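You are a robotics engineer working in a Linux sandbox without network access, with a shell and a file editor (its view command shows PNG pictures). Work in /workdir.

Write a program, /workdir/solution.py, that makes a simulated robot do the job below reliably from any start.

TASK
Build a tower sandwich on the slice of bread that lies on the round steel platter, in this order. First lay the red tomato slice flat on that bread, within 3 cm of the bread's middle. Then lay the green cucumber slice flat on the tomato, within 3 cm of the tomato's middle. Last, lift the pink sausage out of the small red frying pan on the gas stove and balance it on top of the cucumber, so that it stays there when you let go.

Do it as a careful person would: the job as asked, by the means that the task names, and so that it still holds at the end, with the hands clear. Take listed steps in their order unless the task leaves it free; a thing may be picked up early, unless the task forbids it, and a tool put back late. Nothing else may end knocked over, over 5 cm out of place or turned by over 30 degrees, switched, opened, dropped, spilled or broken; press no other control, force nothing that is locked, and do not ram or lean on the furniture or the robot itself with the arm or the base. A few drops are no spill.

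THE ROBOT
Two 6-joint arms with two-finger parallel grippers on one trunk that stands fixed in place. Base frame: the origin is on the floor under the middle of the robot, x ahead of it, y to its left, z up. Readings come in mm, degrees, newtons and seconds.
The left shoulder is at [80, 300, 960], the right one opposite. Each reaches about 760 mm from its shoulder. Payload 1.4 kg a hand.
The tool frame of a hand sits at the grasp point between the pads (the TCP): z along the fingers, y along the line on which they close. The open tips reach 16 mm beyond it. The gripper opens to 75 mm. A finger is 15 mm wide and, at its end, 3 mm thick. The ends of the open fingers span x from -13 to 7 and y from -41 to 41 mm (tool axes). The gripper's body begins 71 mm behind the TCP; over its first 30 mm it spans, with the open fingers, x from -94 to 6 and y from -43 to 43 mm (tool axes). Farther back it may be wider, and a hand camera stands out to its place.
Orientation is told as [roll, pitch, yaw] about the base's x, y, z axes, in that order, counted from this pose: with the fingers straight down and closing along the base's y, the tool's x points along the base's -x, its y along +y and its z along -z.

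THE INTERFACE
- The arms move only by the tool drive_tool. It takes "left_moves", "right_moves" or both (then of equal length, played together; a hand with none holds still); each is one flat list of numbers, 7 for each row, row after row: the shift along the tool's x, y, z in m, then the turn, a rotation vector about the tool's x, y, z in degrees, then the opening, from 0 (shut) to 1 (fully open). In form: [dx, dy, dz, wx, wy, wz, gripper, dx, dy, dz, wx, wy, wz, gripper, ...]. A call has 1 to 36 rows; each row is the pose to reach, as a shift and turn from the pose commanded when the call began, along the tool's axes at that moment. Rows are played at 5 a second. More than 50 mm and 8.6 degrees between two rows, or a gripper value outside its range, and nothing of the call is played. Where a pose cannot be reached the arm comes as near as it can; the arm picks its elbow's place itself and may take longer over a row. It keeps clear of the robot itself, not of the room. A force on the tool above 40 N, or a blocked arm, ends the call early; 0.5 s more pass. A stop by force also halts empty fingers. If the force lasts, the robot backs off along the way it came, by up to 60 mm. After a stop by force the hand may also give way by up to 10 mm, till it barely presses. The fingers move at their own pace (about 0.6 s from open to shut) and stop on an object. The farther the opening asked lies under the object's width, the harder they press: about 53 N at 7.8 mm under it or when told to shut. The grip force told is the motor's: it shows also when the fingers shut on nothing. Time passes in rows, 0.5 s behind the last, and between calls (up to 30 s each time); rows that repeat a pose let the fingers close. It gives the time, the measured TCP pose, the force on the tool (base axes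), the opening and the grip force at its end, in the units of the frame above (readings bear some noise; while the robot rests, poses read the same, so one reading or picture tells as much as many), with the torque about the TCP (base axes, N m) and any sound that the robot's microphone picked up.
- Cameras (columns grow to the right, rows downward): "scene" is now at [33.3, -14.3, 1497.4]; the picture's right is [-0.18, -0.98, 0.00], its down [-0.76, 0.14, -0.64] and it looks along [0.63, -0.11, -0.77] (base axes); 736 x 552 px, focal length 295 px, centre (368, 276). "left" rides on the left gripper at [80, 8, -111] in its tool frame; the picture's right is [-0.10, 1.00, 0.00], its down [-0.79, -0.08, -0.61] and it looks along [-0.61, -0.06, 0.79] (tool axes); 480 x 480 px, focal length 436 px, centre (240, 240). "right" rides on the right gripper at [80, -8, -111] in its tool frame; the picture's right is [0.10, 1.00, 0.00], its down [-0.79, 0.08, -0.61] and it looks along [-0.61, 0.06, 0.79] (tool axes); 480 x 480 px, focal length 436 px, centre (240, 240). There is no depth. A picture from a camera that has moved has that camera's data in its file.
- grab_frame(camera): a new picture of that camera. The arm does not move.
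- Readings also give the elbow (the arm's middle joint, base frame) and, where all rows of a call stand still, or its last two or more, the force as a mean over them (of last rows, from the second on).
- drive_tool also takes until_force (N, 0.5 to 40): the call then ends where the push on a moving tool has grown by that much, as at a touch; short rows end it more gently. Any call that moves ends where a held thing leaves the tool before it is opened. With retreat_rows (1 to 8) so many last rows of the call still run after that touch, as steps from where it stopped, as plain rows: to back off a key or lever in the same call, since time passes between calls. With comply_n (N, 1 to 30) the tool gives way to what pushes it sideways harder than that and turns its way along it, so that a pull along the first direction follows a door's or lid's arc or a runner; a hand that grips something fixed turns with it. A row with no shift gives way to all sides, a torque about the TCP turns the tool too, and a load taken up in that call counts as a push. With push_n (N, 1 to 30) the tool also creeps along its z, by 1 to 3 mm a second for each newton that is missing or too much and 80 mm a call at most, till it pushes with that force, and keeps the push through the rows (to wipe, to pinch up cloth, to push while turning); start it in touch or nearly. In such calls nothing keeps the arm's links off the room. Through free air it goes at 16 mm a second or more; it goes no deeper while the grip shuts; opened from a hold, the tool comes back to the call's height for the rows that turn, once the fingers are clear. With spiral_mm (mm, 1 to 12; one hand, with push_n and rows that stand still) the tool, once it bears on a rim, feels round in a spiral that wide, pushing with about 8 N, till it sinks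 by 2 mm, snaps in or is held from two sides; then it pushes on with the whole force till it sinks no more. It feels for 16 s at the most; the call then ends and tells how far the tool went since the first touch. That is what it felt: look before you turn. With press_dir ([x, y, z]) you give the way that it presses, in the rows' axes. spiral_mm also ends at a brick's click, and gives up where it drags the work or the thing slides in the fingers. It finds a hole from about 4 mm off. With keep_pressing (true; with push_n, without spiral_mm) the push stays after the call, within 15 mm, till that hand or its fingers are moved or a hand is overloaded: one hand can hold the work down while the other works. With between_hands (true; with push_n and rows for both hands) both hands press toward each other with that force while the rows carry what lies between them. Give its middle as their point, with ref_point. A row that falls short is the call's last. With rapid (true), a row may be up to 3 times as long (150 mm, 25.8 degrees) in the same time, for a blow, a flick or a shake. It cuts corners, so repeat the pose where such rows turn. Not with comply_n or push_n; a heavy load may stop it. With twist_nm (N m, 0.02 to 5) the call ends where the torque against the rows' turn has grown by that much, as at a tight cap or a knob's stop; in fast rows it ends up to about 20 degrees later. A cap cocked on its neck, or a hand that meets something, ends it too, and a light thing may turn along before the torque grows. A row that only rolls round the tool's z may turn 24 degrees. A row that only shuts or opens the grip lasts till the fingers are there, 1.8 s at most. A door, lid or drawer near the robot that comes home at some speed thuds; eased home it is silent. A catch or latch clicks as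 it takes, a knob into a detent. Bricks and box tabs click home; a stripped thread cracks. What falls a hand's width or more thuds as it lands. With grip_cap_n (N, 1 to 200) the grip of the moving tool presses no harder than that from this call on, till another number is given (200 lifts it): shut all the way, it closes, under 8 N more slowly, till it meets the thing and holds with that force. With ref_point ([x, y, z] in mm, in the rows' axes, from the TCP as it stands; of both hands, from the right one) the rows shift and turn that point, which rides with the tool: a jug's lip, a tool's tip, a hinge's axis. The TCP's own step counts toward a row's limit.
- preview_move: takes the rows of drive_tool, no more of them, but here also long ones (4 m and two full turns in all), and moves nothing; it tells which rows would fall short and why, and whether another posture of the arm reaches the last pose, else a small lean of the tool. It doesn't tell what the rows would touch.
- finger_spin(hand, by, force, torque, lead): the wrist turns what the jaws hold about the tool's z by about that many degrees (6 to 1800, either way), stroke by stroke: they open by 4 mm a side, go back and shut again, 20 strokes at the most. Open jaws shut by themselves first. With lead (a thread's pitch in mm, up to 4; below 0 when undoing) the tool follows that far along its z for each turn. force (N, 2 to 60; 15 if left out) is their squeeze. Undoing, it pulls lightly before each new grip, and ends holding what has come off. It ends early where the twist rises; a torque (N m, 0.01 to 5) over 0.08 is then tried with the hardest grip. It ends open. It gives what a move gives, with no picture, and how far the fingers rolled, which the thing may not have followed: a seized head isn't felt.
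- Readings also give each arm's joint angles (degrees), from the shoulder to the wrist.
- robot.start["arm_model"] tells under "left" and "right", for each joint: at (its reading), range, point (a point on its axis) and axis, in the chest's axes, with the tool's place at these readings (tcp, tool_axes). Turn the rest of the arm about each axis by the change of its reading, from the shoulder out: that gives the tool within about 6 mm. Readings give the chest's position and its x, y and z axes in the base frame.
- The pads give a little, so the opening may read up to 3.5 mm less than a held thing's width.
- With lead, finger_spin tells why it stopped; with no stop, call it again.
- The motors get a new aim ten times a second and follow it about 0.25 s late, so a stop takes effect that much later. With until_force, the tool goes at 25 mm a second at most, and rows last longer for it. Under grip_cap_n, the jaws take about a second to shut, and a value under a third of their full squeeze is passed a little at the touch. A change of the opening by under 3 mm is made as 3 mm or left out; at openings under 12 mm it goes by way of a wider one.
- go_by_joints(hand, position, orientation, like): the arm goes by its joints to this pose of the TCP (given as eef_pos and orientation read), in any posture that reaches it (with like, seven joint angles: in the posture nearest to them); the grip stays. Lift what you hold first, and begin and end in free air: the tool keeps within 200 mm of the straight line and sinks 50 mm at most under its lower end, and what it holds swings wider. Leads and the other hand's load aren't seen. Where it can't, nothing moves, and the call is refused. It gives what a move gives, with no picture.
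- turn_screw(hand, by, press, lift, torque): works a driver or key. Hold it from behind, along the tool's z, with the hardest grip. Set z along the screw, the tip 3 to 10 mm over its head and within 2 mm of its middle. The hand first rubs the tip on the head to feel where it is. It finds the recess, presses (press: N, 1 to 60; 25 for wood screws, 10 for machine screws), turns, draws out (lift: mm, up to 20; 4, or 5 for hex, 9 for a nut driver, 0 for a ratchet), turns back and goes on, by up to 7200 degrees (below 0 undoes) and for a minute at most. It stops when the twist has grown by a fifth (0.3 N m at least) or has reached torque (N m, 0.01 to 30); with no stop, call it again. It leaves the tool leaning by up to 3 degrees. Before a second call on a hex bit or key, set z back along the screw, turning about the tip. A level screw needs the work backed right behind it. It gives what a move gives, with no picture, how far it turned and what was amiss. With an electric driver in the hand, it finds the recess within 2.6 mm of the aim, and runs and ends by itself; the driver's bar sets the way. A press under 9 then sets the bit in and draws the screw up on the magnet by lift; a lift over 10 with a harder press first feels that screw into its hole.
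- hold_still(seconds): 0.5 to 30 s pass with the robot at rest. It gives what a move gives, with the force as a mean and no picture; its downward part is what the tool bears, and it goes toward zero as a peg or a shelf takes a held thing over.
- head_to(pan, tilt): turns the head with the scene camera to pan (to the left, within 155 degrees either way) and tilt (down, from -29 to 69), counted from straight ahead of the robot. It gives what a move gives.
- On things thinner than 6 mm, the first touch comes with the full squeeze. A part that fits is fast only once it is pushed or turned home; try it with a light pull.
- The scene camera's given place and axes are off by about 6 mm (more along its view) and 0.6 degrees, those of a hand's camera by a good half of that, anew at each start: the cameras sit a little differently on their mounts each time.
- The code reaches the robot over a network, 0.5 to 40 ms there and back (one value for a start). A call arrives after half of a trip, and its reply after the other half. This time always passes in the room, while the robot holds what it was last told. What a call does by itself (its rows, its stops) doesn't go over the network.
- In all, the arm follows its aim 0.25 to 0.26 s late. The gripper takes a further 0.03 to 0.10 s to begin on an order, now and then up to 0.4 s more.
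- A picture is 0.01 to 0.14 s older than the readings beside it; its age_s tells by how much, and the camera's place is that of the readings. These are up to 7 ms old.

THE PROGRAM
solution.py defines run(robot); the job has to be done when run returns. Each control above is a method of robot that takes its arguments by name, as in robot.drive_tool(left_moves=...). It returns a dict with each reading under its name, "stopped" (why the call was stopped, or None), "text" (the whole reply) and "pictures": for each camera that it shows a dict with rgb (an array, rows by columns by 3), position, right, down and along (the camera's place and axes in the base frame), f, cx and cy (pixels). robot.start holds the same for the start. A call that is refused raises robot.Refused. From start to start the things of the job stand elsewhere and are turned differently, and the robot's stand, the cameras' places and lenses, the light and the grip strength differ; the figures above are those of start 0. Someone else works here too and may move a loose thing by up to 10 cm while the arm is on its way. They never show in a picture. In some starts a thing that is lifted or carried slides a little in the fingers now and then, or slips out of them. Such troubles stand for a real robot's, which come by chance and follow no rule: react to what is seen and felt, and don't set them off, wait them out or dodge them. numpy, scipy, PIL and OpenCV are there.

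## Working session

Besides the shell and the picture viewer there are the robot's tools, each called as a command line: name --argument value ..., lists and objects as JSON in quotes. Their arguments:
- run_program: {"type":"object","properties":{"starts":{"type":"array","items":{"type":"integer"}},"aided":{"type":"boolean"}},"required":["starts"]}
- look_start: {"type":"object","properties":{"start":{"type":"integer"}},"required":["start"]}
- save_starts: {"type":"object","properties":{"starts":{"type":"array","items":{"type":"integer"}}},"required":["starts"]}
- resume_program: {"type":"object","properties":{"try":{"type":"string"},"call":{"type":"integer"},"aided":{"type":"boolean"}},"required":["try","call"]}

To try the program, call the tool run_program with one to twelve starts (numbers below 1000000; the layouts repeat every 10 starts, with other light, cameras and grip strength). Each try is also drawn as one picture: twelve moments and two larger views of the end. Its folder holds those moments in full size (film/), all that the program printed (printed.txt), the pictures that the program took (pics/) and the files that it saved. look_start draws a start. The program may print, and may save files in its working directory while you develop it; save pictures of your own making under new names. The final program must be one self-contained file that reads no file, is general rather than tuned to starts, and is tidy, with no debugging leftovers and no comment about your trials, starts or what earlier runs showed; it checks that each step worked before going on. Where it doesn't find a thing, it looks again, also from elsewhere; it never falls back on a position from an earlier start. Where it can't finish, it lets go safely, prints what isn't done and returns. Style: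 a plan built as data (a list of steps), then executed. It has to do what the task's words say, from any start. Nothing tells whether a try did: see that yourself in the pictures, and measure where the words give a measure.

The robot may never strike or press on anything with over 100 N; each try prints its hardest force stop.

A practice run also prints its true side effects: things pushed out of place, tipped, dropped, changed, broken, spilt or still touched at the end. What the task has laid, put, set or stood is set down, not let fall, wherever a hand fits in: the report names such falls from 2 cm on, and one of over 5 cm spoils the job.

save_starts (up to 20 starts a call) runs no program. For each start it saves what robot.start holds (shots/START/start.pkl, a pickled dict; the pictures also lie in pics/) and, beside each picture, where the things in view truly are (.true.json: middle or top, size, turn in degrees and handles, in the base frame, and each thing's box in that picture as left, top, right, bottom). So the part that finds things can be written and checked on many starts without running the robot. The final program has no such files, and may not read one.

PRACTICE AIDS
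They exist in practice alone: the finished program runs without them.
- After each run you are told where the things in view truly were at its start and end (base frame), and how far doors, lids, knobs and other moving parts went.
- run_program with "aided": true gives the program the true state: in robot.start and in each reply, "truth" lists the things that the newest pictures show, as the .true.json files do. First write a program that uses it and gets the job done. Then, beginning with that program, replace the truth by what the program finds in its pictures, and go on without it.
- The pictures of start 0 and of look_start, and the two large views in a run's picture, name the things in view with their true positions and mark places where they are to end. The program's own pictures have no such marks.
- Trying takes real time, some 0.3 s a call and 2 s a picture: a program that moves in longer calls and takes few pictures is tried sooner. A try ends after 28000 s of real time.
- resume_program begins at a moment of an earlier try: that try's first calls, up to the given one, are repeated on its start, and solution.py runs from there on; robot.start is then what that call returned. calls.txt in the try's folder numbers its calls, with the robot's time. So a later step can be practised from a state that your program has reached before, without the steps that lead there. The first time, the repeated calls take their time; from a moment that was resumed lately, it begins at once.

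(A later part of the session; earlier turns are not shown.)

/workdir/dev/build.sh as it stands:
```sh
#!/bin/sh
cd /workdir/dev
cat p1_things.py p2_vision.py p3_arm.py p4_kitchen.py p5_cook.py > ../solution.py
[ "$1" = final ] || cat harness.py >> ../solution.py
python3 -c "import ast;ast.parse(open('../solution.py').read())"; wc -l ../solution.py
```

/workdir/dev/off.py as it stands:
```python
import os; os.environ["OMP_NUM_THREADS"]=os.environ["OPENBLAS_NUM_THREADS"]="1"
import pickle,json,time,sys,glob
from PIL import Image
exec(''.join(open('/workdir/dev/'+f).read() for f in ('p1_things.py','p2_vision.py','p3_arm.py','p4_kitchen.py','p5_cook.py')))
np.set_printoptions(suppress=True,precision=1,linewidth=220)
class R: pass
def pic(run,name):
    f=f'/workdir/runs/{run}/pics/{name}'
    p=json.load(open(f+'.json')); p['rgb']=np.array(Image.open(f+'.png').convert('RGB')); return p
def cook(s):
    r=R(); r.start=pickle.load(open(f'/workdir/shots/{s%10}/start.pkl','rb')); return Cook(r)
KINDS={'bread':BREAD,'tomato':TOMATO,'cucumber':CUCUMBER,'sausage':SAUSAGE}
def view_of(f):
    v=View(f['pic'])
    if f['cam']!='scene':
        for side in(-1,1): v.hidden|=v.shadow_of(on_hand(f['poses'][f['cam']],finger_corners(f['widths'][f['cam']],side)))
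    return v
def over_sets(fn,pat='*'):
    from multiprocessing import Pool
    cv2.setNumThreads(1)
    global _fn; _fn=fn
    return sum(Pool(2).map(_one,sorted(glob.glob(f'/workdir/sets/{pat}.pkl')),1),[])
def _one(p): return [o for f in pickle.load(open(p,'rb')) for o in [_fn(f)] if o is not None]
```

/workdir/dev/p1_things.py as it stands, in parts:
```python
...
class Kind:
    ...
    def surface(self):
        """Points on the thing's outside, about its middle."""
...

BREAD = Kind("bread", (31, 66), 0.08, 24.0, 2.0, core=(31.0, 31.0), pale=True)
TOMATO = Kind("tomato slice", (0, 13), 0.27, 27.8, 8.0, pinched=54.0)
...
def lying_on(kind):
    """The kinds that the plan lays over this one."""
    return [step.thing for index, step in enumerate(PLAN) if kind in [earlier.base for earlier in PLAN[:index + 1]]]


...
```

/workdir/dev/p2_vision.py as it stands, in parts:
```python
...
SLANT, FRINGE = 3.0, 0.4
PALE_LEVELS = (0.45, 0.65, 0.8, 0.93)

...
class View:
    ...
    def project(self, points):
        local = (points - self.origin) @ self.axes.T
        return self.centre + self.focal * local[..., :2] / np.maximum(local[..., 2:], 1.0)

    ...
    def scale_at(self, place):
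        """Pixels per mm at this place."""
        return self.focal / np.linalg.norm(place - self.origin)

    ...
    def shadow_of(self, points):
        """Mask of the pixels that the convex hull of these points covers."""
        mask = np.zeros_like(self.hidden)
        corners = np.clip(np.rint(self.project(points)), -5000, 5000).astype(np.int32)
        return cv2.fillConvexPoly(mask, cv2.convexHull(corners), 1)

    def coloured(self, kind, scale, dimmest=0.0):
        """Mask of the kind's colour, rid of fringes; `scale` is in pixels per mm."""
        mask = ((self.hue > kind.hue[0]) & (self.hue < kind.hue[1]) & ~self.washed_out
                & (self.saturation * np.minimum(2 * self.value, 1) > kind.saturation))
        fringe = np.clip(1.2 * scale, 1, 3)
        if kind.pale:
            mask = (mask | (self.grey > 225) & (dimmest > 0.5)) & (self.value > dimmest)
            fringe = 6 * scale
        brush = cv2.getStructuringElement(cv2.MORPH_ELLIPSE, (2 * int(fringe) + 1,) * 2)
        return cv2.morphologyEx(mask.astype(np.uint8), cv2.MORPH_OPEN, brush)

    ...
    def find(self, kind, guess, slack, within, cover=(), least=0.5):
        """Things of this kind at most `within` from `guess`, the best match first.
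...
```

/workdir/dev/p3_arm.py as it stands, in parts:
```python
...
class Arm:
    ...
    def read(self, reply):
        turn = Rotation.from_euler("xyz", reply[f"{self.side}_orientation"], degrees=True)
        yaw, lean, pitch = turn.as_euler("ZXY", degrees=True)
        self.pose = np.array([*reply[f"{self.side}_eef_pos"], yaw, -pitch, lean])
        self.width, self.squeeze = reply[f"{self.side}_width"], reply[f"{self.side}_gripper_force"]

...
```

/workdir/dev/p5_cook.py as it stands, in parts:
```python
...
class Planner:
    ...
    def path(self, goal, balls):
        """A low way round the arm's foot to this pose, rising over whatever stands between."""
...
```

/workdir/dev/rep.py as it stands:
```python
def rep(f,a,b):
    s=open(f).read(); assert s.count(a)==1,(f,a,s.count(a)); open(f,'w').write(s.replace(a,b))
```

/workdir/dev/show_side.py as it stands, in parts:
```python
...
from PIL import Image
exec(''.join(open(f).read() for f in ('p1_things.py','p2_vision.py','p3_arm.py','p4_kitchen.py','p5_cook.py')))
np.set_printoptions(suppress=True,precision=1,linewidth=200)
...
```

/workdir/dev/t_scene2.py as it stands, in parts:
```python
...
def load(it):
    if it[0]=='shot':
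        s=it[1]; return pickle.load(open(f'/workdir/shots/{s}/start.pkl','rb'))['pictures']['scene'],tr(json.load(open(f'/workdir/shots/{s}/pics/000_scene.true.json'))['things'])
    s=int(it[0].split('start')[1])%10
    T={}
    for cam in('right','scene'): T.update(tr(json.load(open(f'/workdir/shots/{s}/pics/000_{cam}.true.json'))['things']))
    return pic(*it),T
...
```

View /workdir/view/a.png

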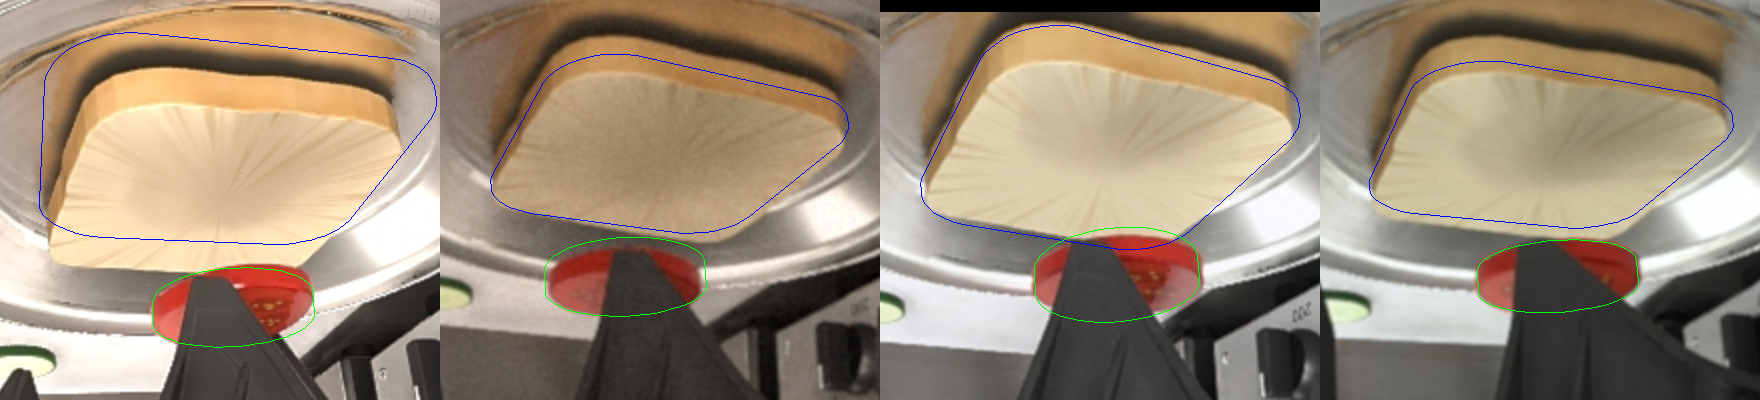

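```bash
cd /workdir/dev; cat mkset.py | head -40; cat t_bread.py; ls ../sets | wc -l; cat show_fit.py | head -30
```

```text
# collects logged frames with truth into one compact file per run
import pickle,glob,os,sys,numpy as np
from scipy.spatial.transform import Rotation
os.makedirs('/workdir/sets',exist_ok=True)
def T(o): return {t['name'].split()[-1]:t for t in o.get('truth') or [] if t['name'].split()[-1] in('bread','tomato','cucumber','sausage') and not('bread' in t['name'] and (t['centre'][2]>900 or t['centre'][1]>200))}
def pose(r,side):
    y,l,p=Rotation.from_euler('xyz',r[side+'_orientation'],degrees=True).as_euler('ZXY',degrees=True); return np.array([*r[side+'_eef_pos'],y,-p,l])
for d in sorted(glob.glob('/workdir/runs/*/log.pkl')):
    run=d.split('/')[-2]; out=f'/workdir/sets/{run}.pkl'
    if os.path.exists(out) or int(run[:3])<14: continue
    L=pickle.load(open(d,'rb')); last=L[0]; F=[]
    for r in L[1:]:
        if r['call']!='grab_frame':
            if 'right_eef_pos' in r: last=r
            continue
        for cam,p in r['pictures'].items():
            F.append(dict(run=run,n=r['n'],cam=cam,pic=p,truth={k:np.array(t['centre'])+([0,0,5] if k=='bread' else 0) for k,t in T(r).items()},full=T(r),
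              poses={s:pose(last,s) for s in('left','right')},widths={s:last[s+'_width'] for s in('left','right')},squeeze=last['right_gripper_force']))
    pickle.dump(F,open(out,'wb'))
exec(open('off.py').read())
def fn(f):
    X=f['truth'].get('bread')
    if X is None or (f['cam']=='scene' and f['n']>12): return
    v=view_of(f); u=v.project(X)
    if f['cam']!='scene' and not(60<u[0]<420 and 10<u[1]<300 and np.linalg.norm(X-v.origin)<450): return
    t0=time.time(); s=next(iter(v.find(BREAD,X+[8,-8,0],(60,30) if f['cam']!='scene' else (np.inf,3),130,lying_on(BREAD))),None); dt=time.time()-t0
    d=np.linalg.norm(X-v.origin); grp=f['cam']+('near' if d<215 else '')
    if s is None: return grp,f['run'],f['n'],np.nan,0,dt
    return grp,f['run'],f['n'],np.linalg.norm(s.middle-v.origin)-d,s.match,dt
R_=over_sets(fn)
for g in sorted({r[0] for r in R_}):
    e=np.array([r[3] for r in R_ if r[0]==g]); m=np.array([r[4] for r in R_ if r[0]==g])
    print(g,len(e),'missed',np.isnan(e).sum(),'depth med',np.nanmedian(e).round(1),'p5/95',np.nanpercentile(e,[5,95]),'>25:',(abs(e)>25).sum(),'match',m[m>0].mean().round(2),'t',np.mean([r[5] for r in R_ if r[0]==g]).round(2))
    print('   ',[(r[1][:3]+r[1][9:],r[2],None if np.isnan(r[3]) else round(r[3])) for r in R_ if r[0]==g and not abs(r[3])<=25][:14])
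49
exec(open('off.py').read())
from PIL import ImageDraw
def get(tag,n):
    run=tag[:3]+'_start'+tag[3:]
    return [f for f in pickle.load(open(f'/workdir/sets/{run}.pkl','rb')) if f['n']==n][0]
kind=KINDS[sys.argv[1]]; items=[a.split(':') for a in sys.argv[2:]]; W=400
S=Image.new('RGB',(W*4,260*((len(items)+1)//2)))
for k,(tag,n) in enumerate(items):
    f=get(tag,int(n)); v=view_of(f); X=f['truth'][sys.argv[1]]; rgb=f['pic']['rgb'].copy()
    found=v.find(kind,X+[8,-8,0],(60,30),130,lying_on(kind),least=0.2); sc=v.focal/np.linalg.norm(X-v.origin)
    print(tag,n,[(round(np.linalg.norm(s.middle-v.origin)-np.linalg.norm(X-v.origin)),round(s.match,2)) for s in found])
    for s,col in zip(found[:1],[(255,0,255)]):
        P=v.project(s.middle+Rotation.from_euler('z',s.yaw,degrees=True).apply(kind.surface())); cv2.polylines(rgb,[cv2.convexHull(np.rint(P).astype(np.int32))],True,col,1)
    lv=PALE_LEVELS if kind.pale else [0]
    m=sum(v.coloured(kind,sc,l) for l in lv)*(250//len(lv)); m=np.dstack([m,m,np.maximum(m,v.hidden*90)]).astype(np.uint8)
    u=v.project(X); t=int(np.clip(u[1]-130,0,220)); l=int(np.clip(u[0]-200,0,80))
    for j,a in enumerate((rgb,m)):
        im=Image.fromarray(a[t:t+260,l:l+400]); ImageDraw.Draw(im).text((3,3),f'{tag}:{n}',fill=(255,255,0)); S.paste(im,((k%2*2+j)*W,k//2*260))
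S.save('/workdir/view/a.png')
```

```bash
cd /workdir/dev; python3 mkset.py; cat > t_sat.py <<'E'
exec(open('off.py').read())
def fn(f):
    X=f['truth'].get('bread')
    if X is None or (f['cam']=='scene' and f['n']>12): return
    v=view_of(f); u=v.project(X)
    if f['cam']!='scene' and not(60<u[0]<420 and 10<u[1]<300 and np.linalg.norm(X-v.origin)<450): return
    s=next(iter(v.find(BREAD,X,(60,30) if f['cam']!='scene' else (np.inf,3),130,lying_on(BREAD))),None)
    if s is None: return
    P=Rotation.from_euler('z',s.yaw,degrees=True).apply(BREAD.surface())
    m=v.coloured(BREAD,v.scale_at(X),0.45)>0
    top=(v.shadow_of(s.middle+P*.7)>0)&m; ring=(v.shadow_of(s.middle+P*1.4)>0)&(v.shadow_of(s.middle+P*1.0)==0)&m
    if top.sum()<30: return
    q=lambda a,m,p:np.quantile(a[m],p) if m.sum()>20 else np.full(len(p),np.nan)
    return f['cam'],f['run'],*q(v.saturation,top,[.5,.95]),*q(v.saturation,ring,[.1,.5]),*q(v.hue,top,[.05,.5]),*q(v.hue,ring,[.5,.9]),np.median(v.value[top])
R_=over_sets(fn); np.set_printoptions(precision=2)
for cam in('scene','left','right'):
    A=np.array([r[2:] for r in R_ if r[0]==cam]); print(cam,len(A),'top sat50 sat95 | ring sat10 sat50 | top hue5 hue50 | ring hue50 hue90 | val'); print(np.nanquantile(A,[0,.05,.5,.95,1],axis=0))
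E
time python3 t_sat.py
```

```text
scene 68 top sat50 sat95 | ring sat10 sat50 | top hue5 hue50 | ring hue50 hue90 | val
[[ 0.11  0.13  0.1   0.22 40.93 42.13 32.25 33.93  0.67]
 [ 0.14  0.16  0.12  0.25 41.36 42.49 32.69 34.49  0.75]
 [ 0.2   0.21  0.19  0.32 42.49 44.35 33.79 37.08  0.86]
 [ 0.21  0.22  0.28  0.38 47.89 50.82 34.63 42.52  0.98]
 [ 0.21  0.23  0.29  0.4  52.69 55.88 36.03 43.73  1.01]]
left 382 top sat50 sat95 | ring sat10 sat50 | top hue5 hue50 | ring hue50 hue90 | val
[[ 0.21  0.25  0.11  0.18 32.53 36.49 32.61 34.88  0.54]
 [ 0.21  0.25  0.15  0.42 34.03 37.98 33.26 36.63  0.6 ]
 [ 0.23  0.27  0.2   0.46 35.81 39.59 34.68 40.54  0.71]
 [ 0.25  0.29  0.24  0.47 37.76 41.22 35.31 45.06  0.87]
 [ 0.26  0.51  0.4   0.49 39.99 41.8  51.36 61.82  0.94]]
right 711 top sat50 sat95 | ring sat10 sat50 | top hue5 hue50 | ring hue50 hue90 | val
[[ 0.1   0.12  0.08  0.09 31.56 36.27 32.18 33.01  0.5 ]
 [ 0.18  0.22  0.1   0.17 34.3  38.33 32.65 35.84  0.58]
 [ 0.21  0.24  0.15  0.28 36.25 40.3  36.05 43.02  0.76]
 [ 0.23  0.28  0.24  0.48 38.66 43.45 43.17 52.35  0.94]
 [ 0.26  0.55  0.45  0.5  41.45 57.91 54.87 63.    1.  ]]
real	3m26.140s
user	6m42.918s
sys	0m2.384s
```

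```bash
cd /workdir/dev; python3 t_bread.py | cut -c1-260; cat > /tmp/e.py <<'E'
import sys; sys.path.insert(0,'/workdir/dev')
from rep import rep
rep('p2_vision.py','''            mask = (mask | (self.grey > 225) & (dimmest > 0.5)) & (self.value > dimmest)
''','''            glare = (self.grey > 225) & (dimmest > PALE_LEVELS[0])
            mask = (mask | glare) & (self.value > dimmest) & (self.saturation < CRUST_SATURATION)
''')
rep('p2_vision.py','PALE_LEVELS = (0.45, 0.65, 0.8, 0.93)','PALE_LEVELS, CRUST_SATURATION = (0.45, 0.65, 0.8, 0.93), 0.35')
E
python3 /tmp/e.py; python3 t_bread.py | cut -c1-260
```

```text
left 383 missed 0 depth med 4.5 p5/95 [-2.5 10.7] >25: 12 match 0.93 t 0.32
    [('0205', 80, 26), ('0209', 38, -26), ('021102', 72, -32), ('021102', 121, -31), ('021102', 130, -31), ('034407', 30, -37), ('034407', 41, -36), ('034407', 44, -38), ('034407', 85, -40), ('034407', 91, -42), ('034407', 133, -37), ('034407', 141, -36)]
right 128 missed 4 depth med 2.1 p5/95 [-16.2  12.2] >25: 8 match 0.92 t 0.2
    [('0209', 183, -38), ('0209', 205, -38), ('0209', 249, -38), ('0209', 271, -45), ('0209', 294, -40), ('0215', 342, None), ('0215', 351, 30), ('0215', 364, None), ('022114', 438, 38), ('033205', 167, None), ('033207', 54, 44), ('034414', 56, None)]
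rightnear 595 missed 6 depth med 3.0 p5/95 [-5.2 12.3] >25: 5 match 0.89 t 0.15
    [('021102', 41, None), ('021102', 76, None), ('021102', 84, None), ('021102', 92, None), ('0214', 216, None), ('0214', 246, -40), ('0215', 310, 29), ('022114', 236, 26), ('022118', 64, None), ('023115', 355, 28), ('026115', 137, -29)]
scene 74 missed 0 depth med 0.9 p5/95 [-4.1 10.7] >25: 0 match 1.0 t 1.18
    []
left 383 missed 0 depth med 9.7 p5/95 [ 4.1 15.1] >25: 3 match 0.97 t 0.29
    [('023115', 189, 33), ('023115', 192, 49), ('023115', 198, 33)]
right 128 missed 6 depth med 5.1 p5/95 [-4.3 25.3] >25: 9 match 0.91 t 0.2
    [('0209', 227, -38), ('0209', 340, -39), ('0215', 340, 37), ('0215', 342, None), ('0215', 351, 45), ('0215', 353, None), ('0215', 362, 28), ('0215', 364, None), ('022111', 157, None), ('022114', 438, 38), ('022115', 98, 27), ('033205', 167, None), ('033207
rightnear 595 missed 9 depth med 4.7 p5/95 [-1.8 17.1] >25: 11 match 0.9 t 0.17
    [('0209', 207, None), ('021102', 41, None), ('021102', 76, None), ('021102', 84, None), ('021102', 92, None), ('0214', 147, 25), ('0214', 156, 27), ('0214', 216, None), ('0215', 259, 76), ('0215', 310, 29), ('022111', 135, 30), ('022114', 236, 25), ('02211
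scene 74 missed 0 depth med 1.0 p5/95 [-3.7 11.4] >25: 0 match 1.0 t 1.19
    []
```

```bash
cd /workdir/dev; python3 t_gauge.py tom 02 03 -q;  python3 t_gauge.py tom 034 | cut -c1-150
```

```text
side 109 mean [ 0.6  0.9 17.9] sd [1.9 1.9 8.8] max [ 5.7  7.2 36.3]
above 106 mean [-1.2  2.3  6.1] sd [1.6 1.6 3.5] max [ 4.7  6.4 15.6]
all 51 mean [ 1.   0.4 -0.4] sd [1.3 2.3 1.6] max [ 4.2 13.6  7.6]
034_start400 t14 | s[-2,-2,5].4 a[-1,4,12].7=(4,2,-1) s[0,-2,5].4 a[-0,4,11].7=(2,2,0)
034_start401 t31 | s[-3,1,18].5 a[3,3,7].5=(4,-2,-1) s[-3,-1,17].4 a[2,2,7].3=(4,-1,-1)
034_start404 t23 | s[4,1,9].4 a[-1,3,6].7=(-1,1,2) s[1,-1,10].4 a[-1,4,7].7=(2,1,1)
034_start405 t13 | s[-1,7,28].3 a[0,4,13].6=(1,-3,3) s[1,0,29].3 a[-1,1,13].6=(1,-1,-2) s[0,0,29].3 a[-2,1,12].6=(1,-1,-3)
034_start407 t18 | s[3,1,11].4 a[1,2,9].7=(-1,-1,-1) s[1,0,12].3 a[--]=(-1,-2,-1) s[1,1,12].3 a[-0,2,9].7=(0,-0,-0)
034_start409 t2 | s[0,2,9].4 a[-3,2,5].6=(0,2,2) s[0,1,8].3 a[-0,1,6].7=(1,0,0)
034_start414 t19 | s[3,0,17].4 a[-3,4,6].7=(0,2,2) s[1,-1,18].4 a[-2,3,6].7=(1,2,1)
034_start415 t14 | s[0,3,28].4 a[-1,5,5].6=(2,-0,2) s[0,0,29].3 a[-1,4,7].6=(2,0,-0)
side 18 mean [ 0.4  0.7 16.2] sd [1.8 2.1 8.5] max [ 3.7  7.2 29.1]
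above 17 mean [-0.6  3.   8.4] sd [1.5 1.2 2.8] max [ 3.   5.2 13.4]
all 10 mean [ 1.2 -0.1 -0.6] sd [1.2 1.3 1.1] max [3.8 2.2 2.5]
```

```bash
cd /workdir/dev; sed -i 's/0.08, 24.0, 2.0, core=(31.0, 31.0)/0.08, 23.5, 2.0, core=(30.3, 30.3)/' p1_things.py; python3 show_fit.py bread 034407:42 022111:157 023115:192 0215:259 034414:56 021102:76
```

```text
034407 42 [(-23, np.float64(0.43)), (-23, np.float64(0.34)), (-23, np.float64(0.34))]
022111 157 [(7, np.float64(0.56)), (-1, np.float64(0.24))]
023115 192 [(42, np.float64(0.89)), (24, np.float64(0.78)), (22, np.float64(0.78)), (7, np.float64(0.72)), (30, np.float64(0.79)), (30, np.float64(0.79)), (66, np.float64(0.28))]
0215 259 [(71, np.float64(0.86)), (25, np.float64(0.6)), (92, np.float64(0.46)), (24, np.float64(0.5))]
034414 56 [(19, np.float64(0.26))]
021102 76 []
```

View /workdir/view/a.png

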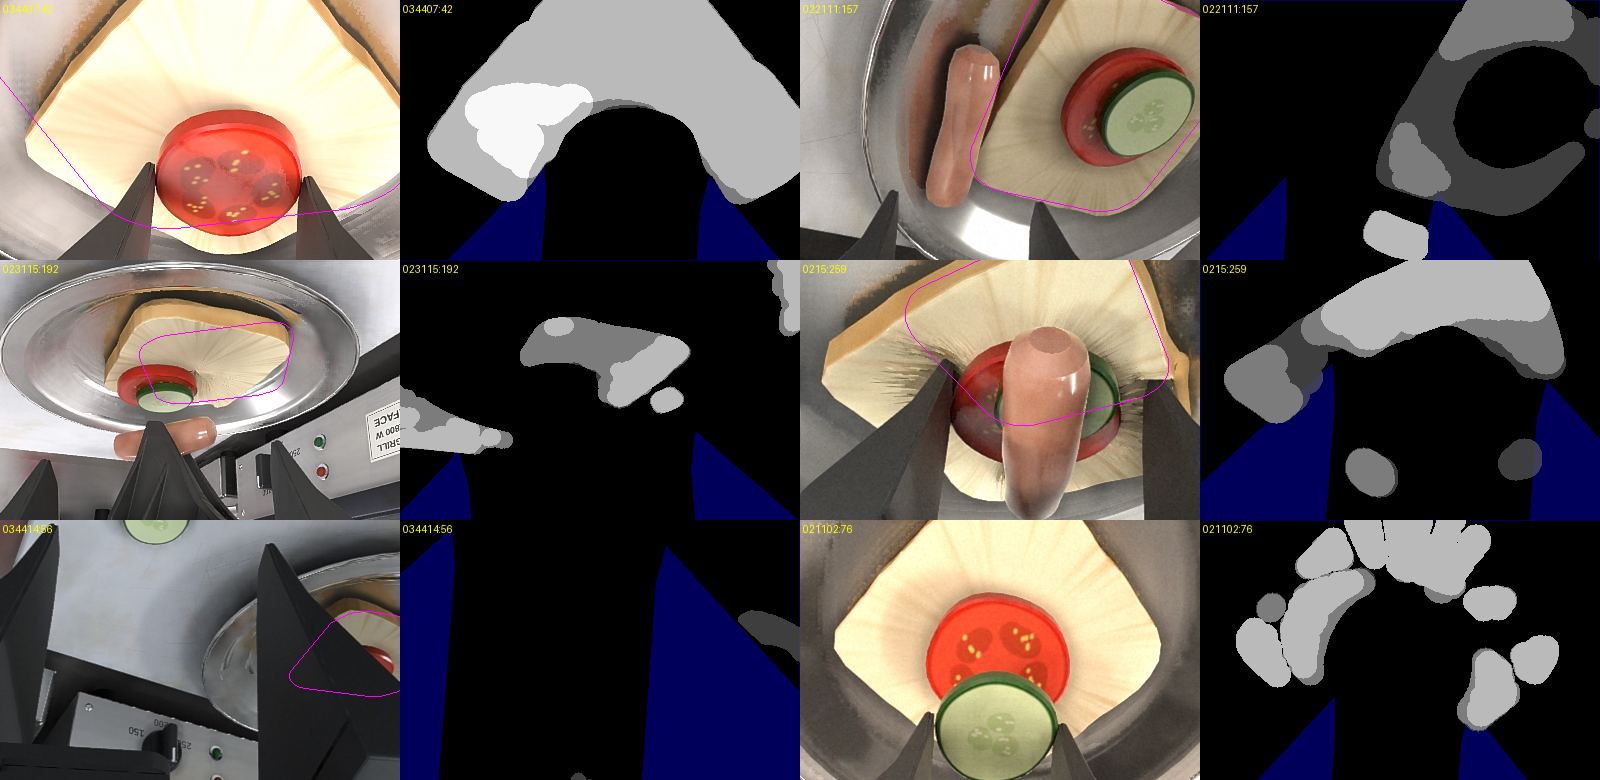

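```bash
cd /workdir/dev; cat > /tmp/e.py <<'E'
import sys; sys.path.insert(0,'/workdir/dev')
from rep import rep
rep('p2_vision.py','''            fringe = 6 * scale
''','''            mask, fringe = cv2.blur(np.float32(mask), (2 * int(2 * scale) + 1,) * 2) > 0.45, 5 * scale
''')
E
python3 /tmp/e.py; python3 t_bread.py | cut -c1-330;  python3 t_gauge.py tom 02 03 -q
```

```text
left 383 missed 0 depth med 1.3 p5/95 [-4.3  6. ] >25: 1 match 0.98 t 0.28
    [('023115', 198, 34)]
right 128 missed 6 depth med -0.9 p5/95 [-9.2 10.3] >25: 3 match 0.94 t 0.22
    [('0209', 317, -42), ('0209', 340, -47), ('0215', 342, None), ('0215', 353, None), ('0215', 364, None), ('022111', 157, None), ('022114', 438, None), ('033207', 54, 43), ('034414', 56, None)]
rightnear 595 missed 8 depth med 0.0 p5/95 [-6.6 12. ] >25: 7 match 0.91 t 0.17
    [('0209', 162, None), ('0209', 229, None), ('021102', 76, None), ('021102', 84, None), ('021102', 92, None), ('0214', 216, None), ('0215', 259, 81), ('0215', 310, 51), ('022114', 143, 85), ('022114', 200, 73), ('022114', 236, 81), ('026118', 32, None), ('032205', 208, 39), ('033205', 146, 39)]
scene 74 missed 0 depth med 0.8 p5/95 [-3.8 11.2] >25: 0 match 1.0 t 1.25
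    []
side 109 mean [0.6 0.6 8.8] sd [1.8 1.8 9. ] max [ 5.4  6.8 26.2]
above 109 mean [-0.6  2.   1.9] sd [1.7 1.7 3.4] max [ 4.6  6.  12.4]
all 51 mean [0.7 0.6 0.1] sd [1.2 1.2 1.1] max [3.6 3.  2.8]
```

```bash
cd /workdir/dev; cat > shifts.py <<'E'
# movements of layers that lie on the platter and are not in the hand
import sys,glob,pickle,numpy as np
from scipy.spatial.transform import Rotation
for d in sorted(sum([glob.glob(f'/workdir/runs/{p}*') for p in sys.argv[1:]],[])):
    try: L=pickle.load(open(d+'/log.pkl','rb'))
    except: continue
    T={}; last=None
    for r in L[1:]:
        if r['call']!='drive_tool': continue
        N={t['name'].split()[-1][:3]:np.array(t['centre']) for t in r.get('truth') or [] if t['name'].split()[-1] in('bread','tomato','cucumber','sausage') and t['centre'][2]<960 and t['centre'][1]<140}
        y,l,p=Rotation.from_euler('xyz',r['right_orientation'],degrees=True).as_euler('ZXY',degrees=True); B=Rotation.from_euler('z',y,degrees=True).as_matrix()
        o=[]
        for k,rest,w in(('bre',826,(0,0)),('tom',836,(44,66)),('cuc',843,(35,47))):
            if k in T and k in N and T[k][2]<=rest and T[k][2]>820 and not(w[0]<last['right_width']<w[1] and (k=='tom')==('cuc' not in T or T['cuc'][2]<822)) and np.hypot(*(N[k]-T[k])[:2])>3.5: o.append(f'{k}{((N[k]-T[k])@B).round().astype(int).tolist()}')
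        if o: print(d.split('/')[-1].replace('_start',':'),r['n'],f"w{last['right_width']:.0f}>{r['right_width']:.0f} tilt{-p:.0f}",*o,'sau-cuc',((T['sau']-T['cuc'])@B).round().astype(int).tolist() if np.hypot(*(T['sau']-T['cuc'])[:2])<40 else '', 'dz%.0f'%(r['right_eef_pos'][2]-last['right_eef_pos'][2]))
        T.update(N); last=r
E
python3 shifts.py 024 026 032 034
```

```text
026:114 150 w15>26 tilt61 cuc[-5, 0, -1] sau-cuc [-4, 2, 18] dz-0
026:122 156 w16>26 tilt31 cuc[-7, 0, -1] sau-cuc [1, 4, 21] dz0
034:401 155 w15>25 tilt56 cuc[-6, -1, -1] sau-cuc [2, 5, 17] dz-0
034:404 147 w15>26 tilt59 cuc[-6, 0, -1] sau-cuc [-3, 4, 20] dz0
034:405 49 w51>51 tilt13 bre[-1, 6, 0] sau-cuc  dz-3
034:405 50 w51>62 tilt13 bre[0, 4, 0] sau-cuc  dz2
034:405 144 w16>26 tilt62 cuc[7, 1, -1] sau-cuc [-2, 5, 20] dz0
034:407 148 w14>25 tilt46 cuc[-10, 1, -1] sau-cuc [-2, 4, 19] dz0
```

```bash
cd /workdir/dev; ./build.sh
```

```text
1333 ../solution.py
```

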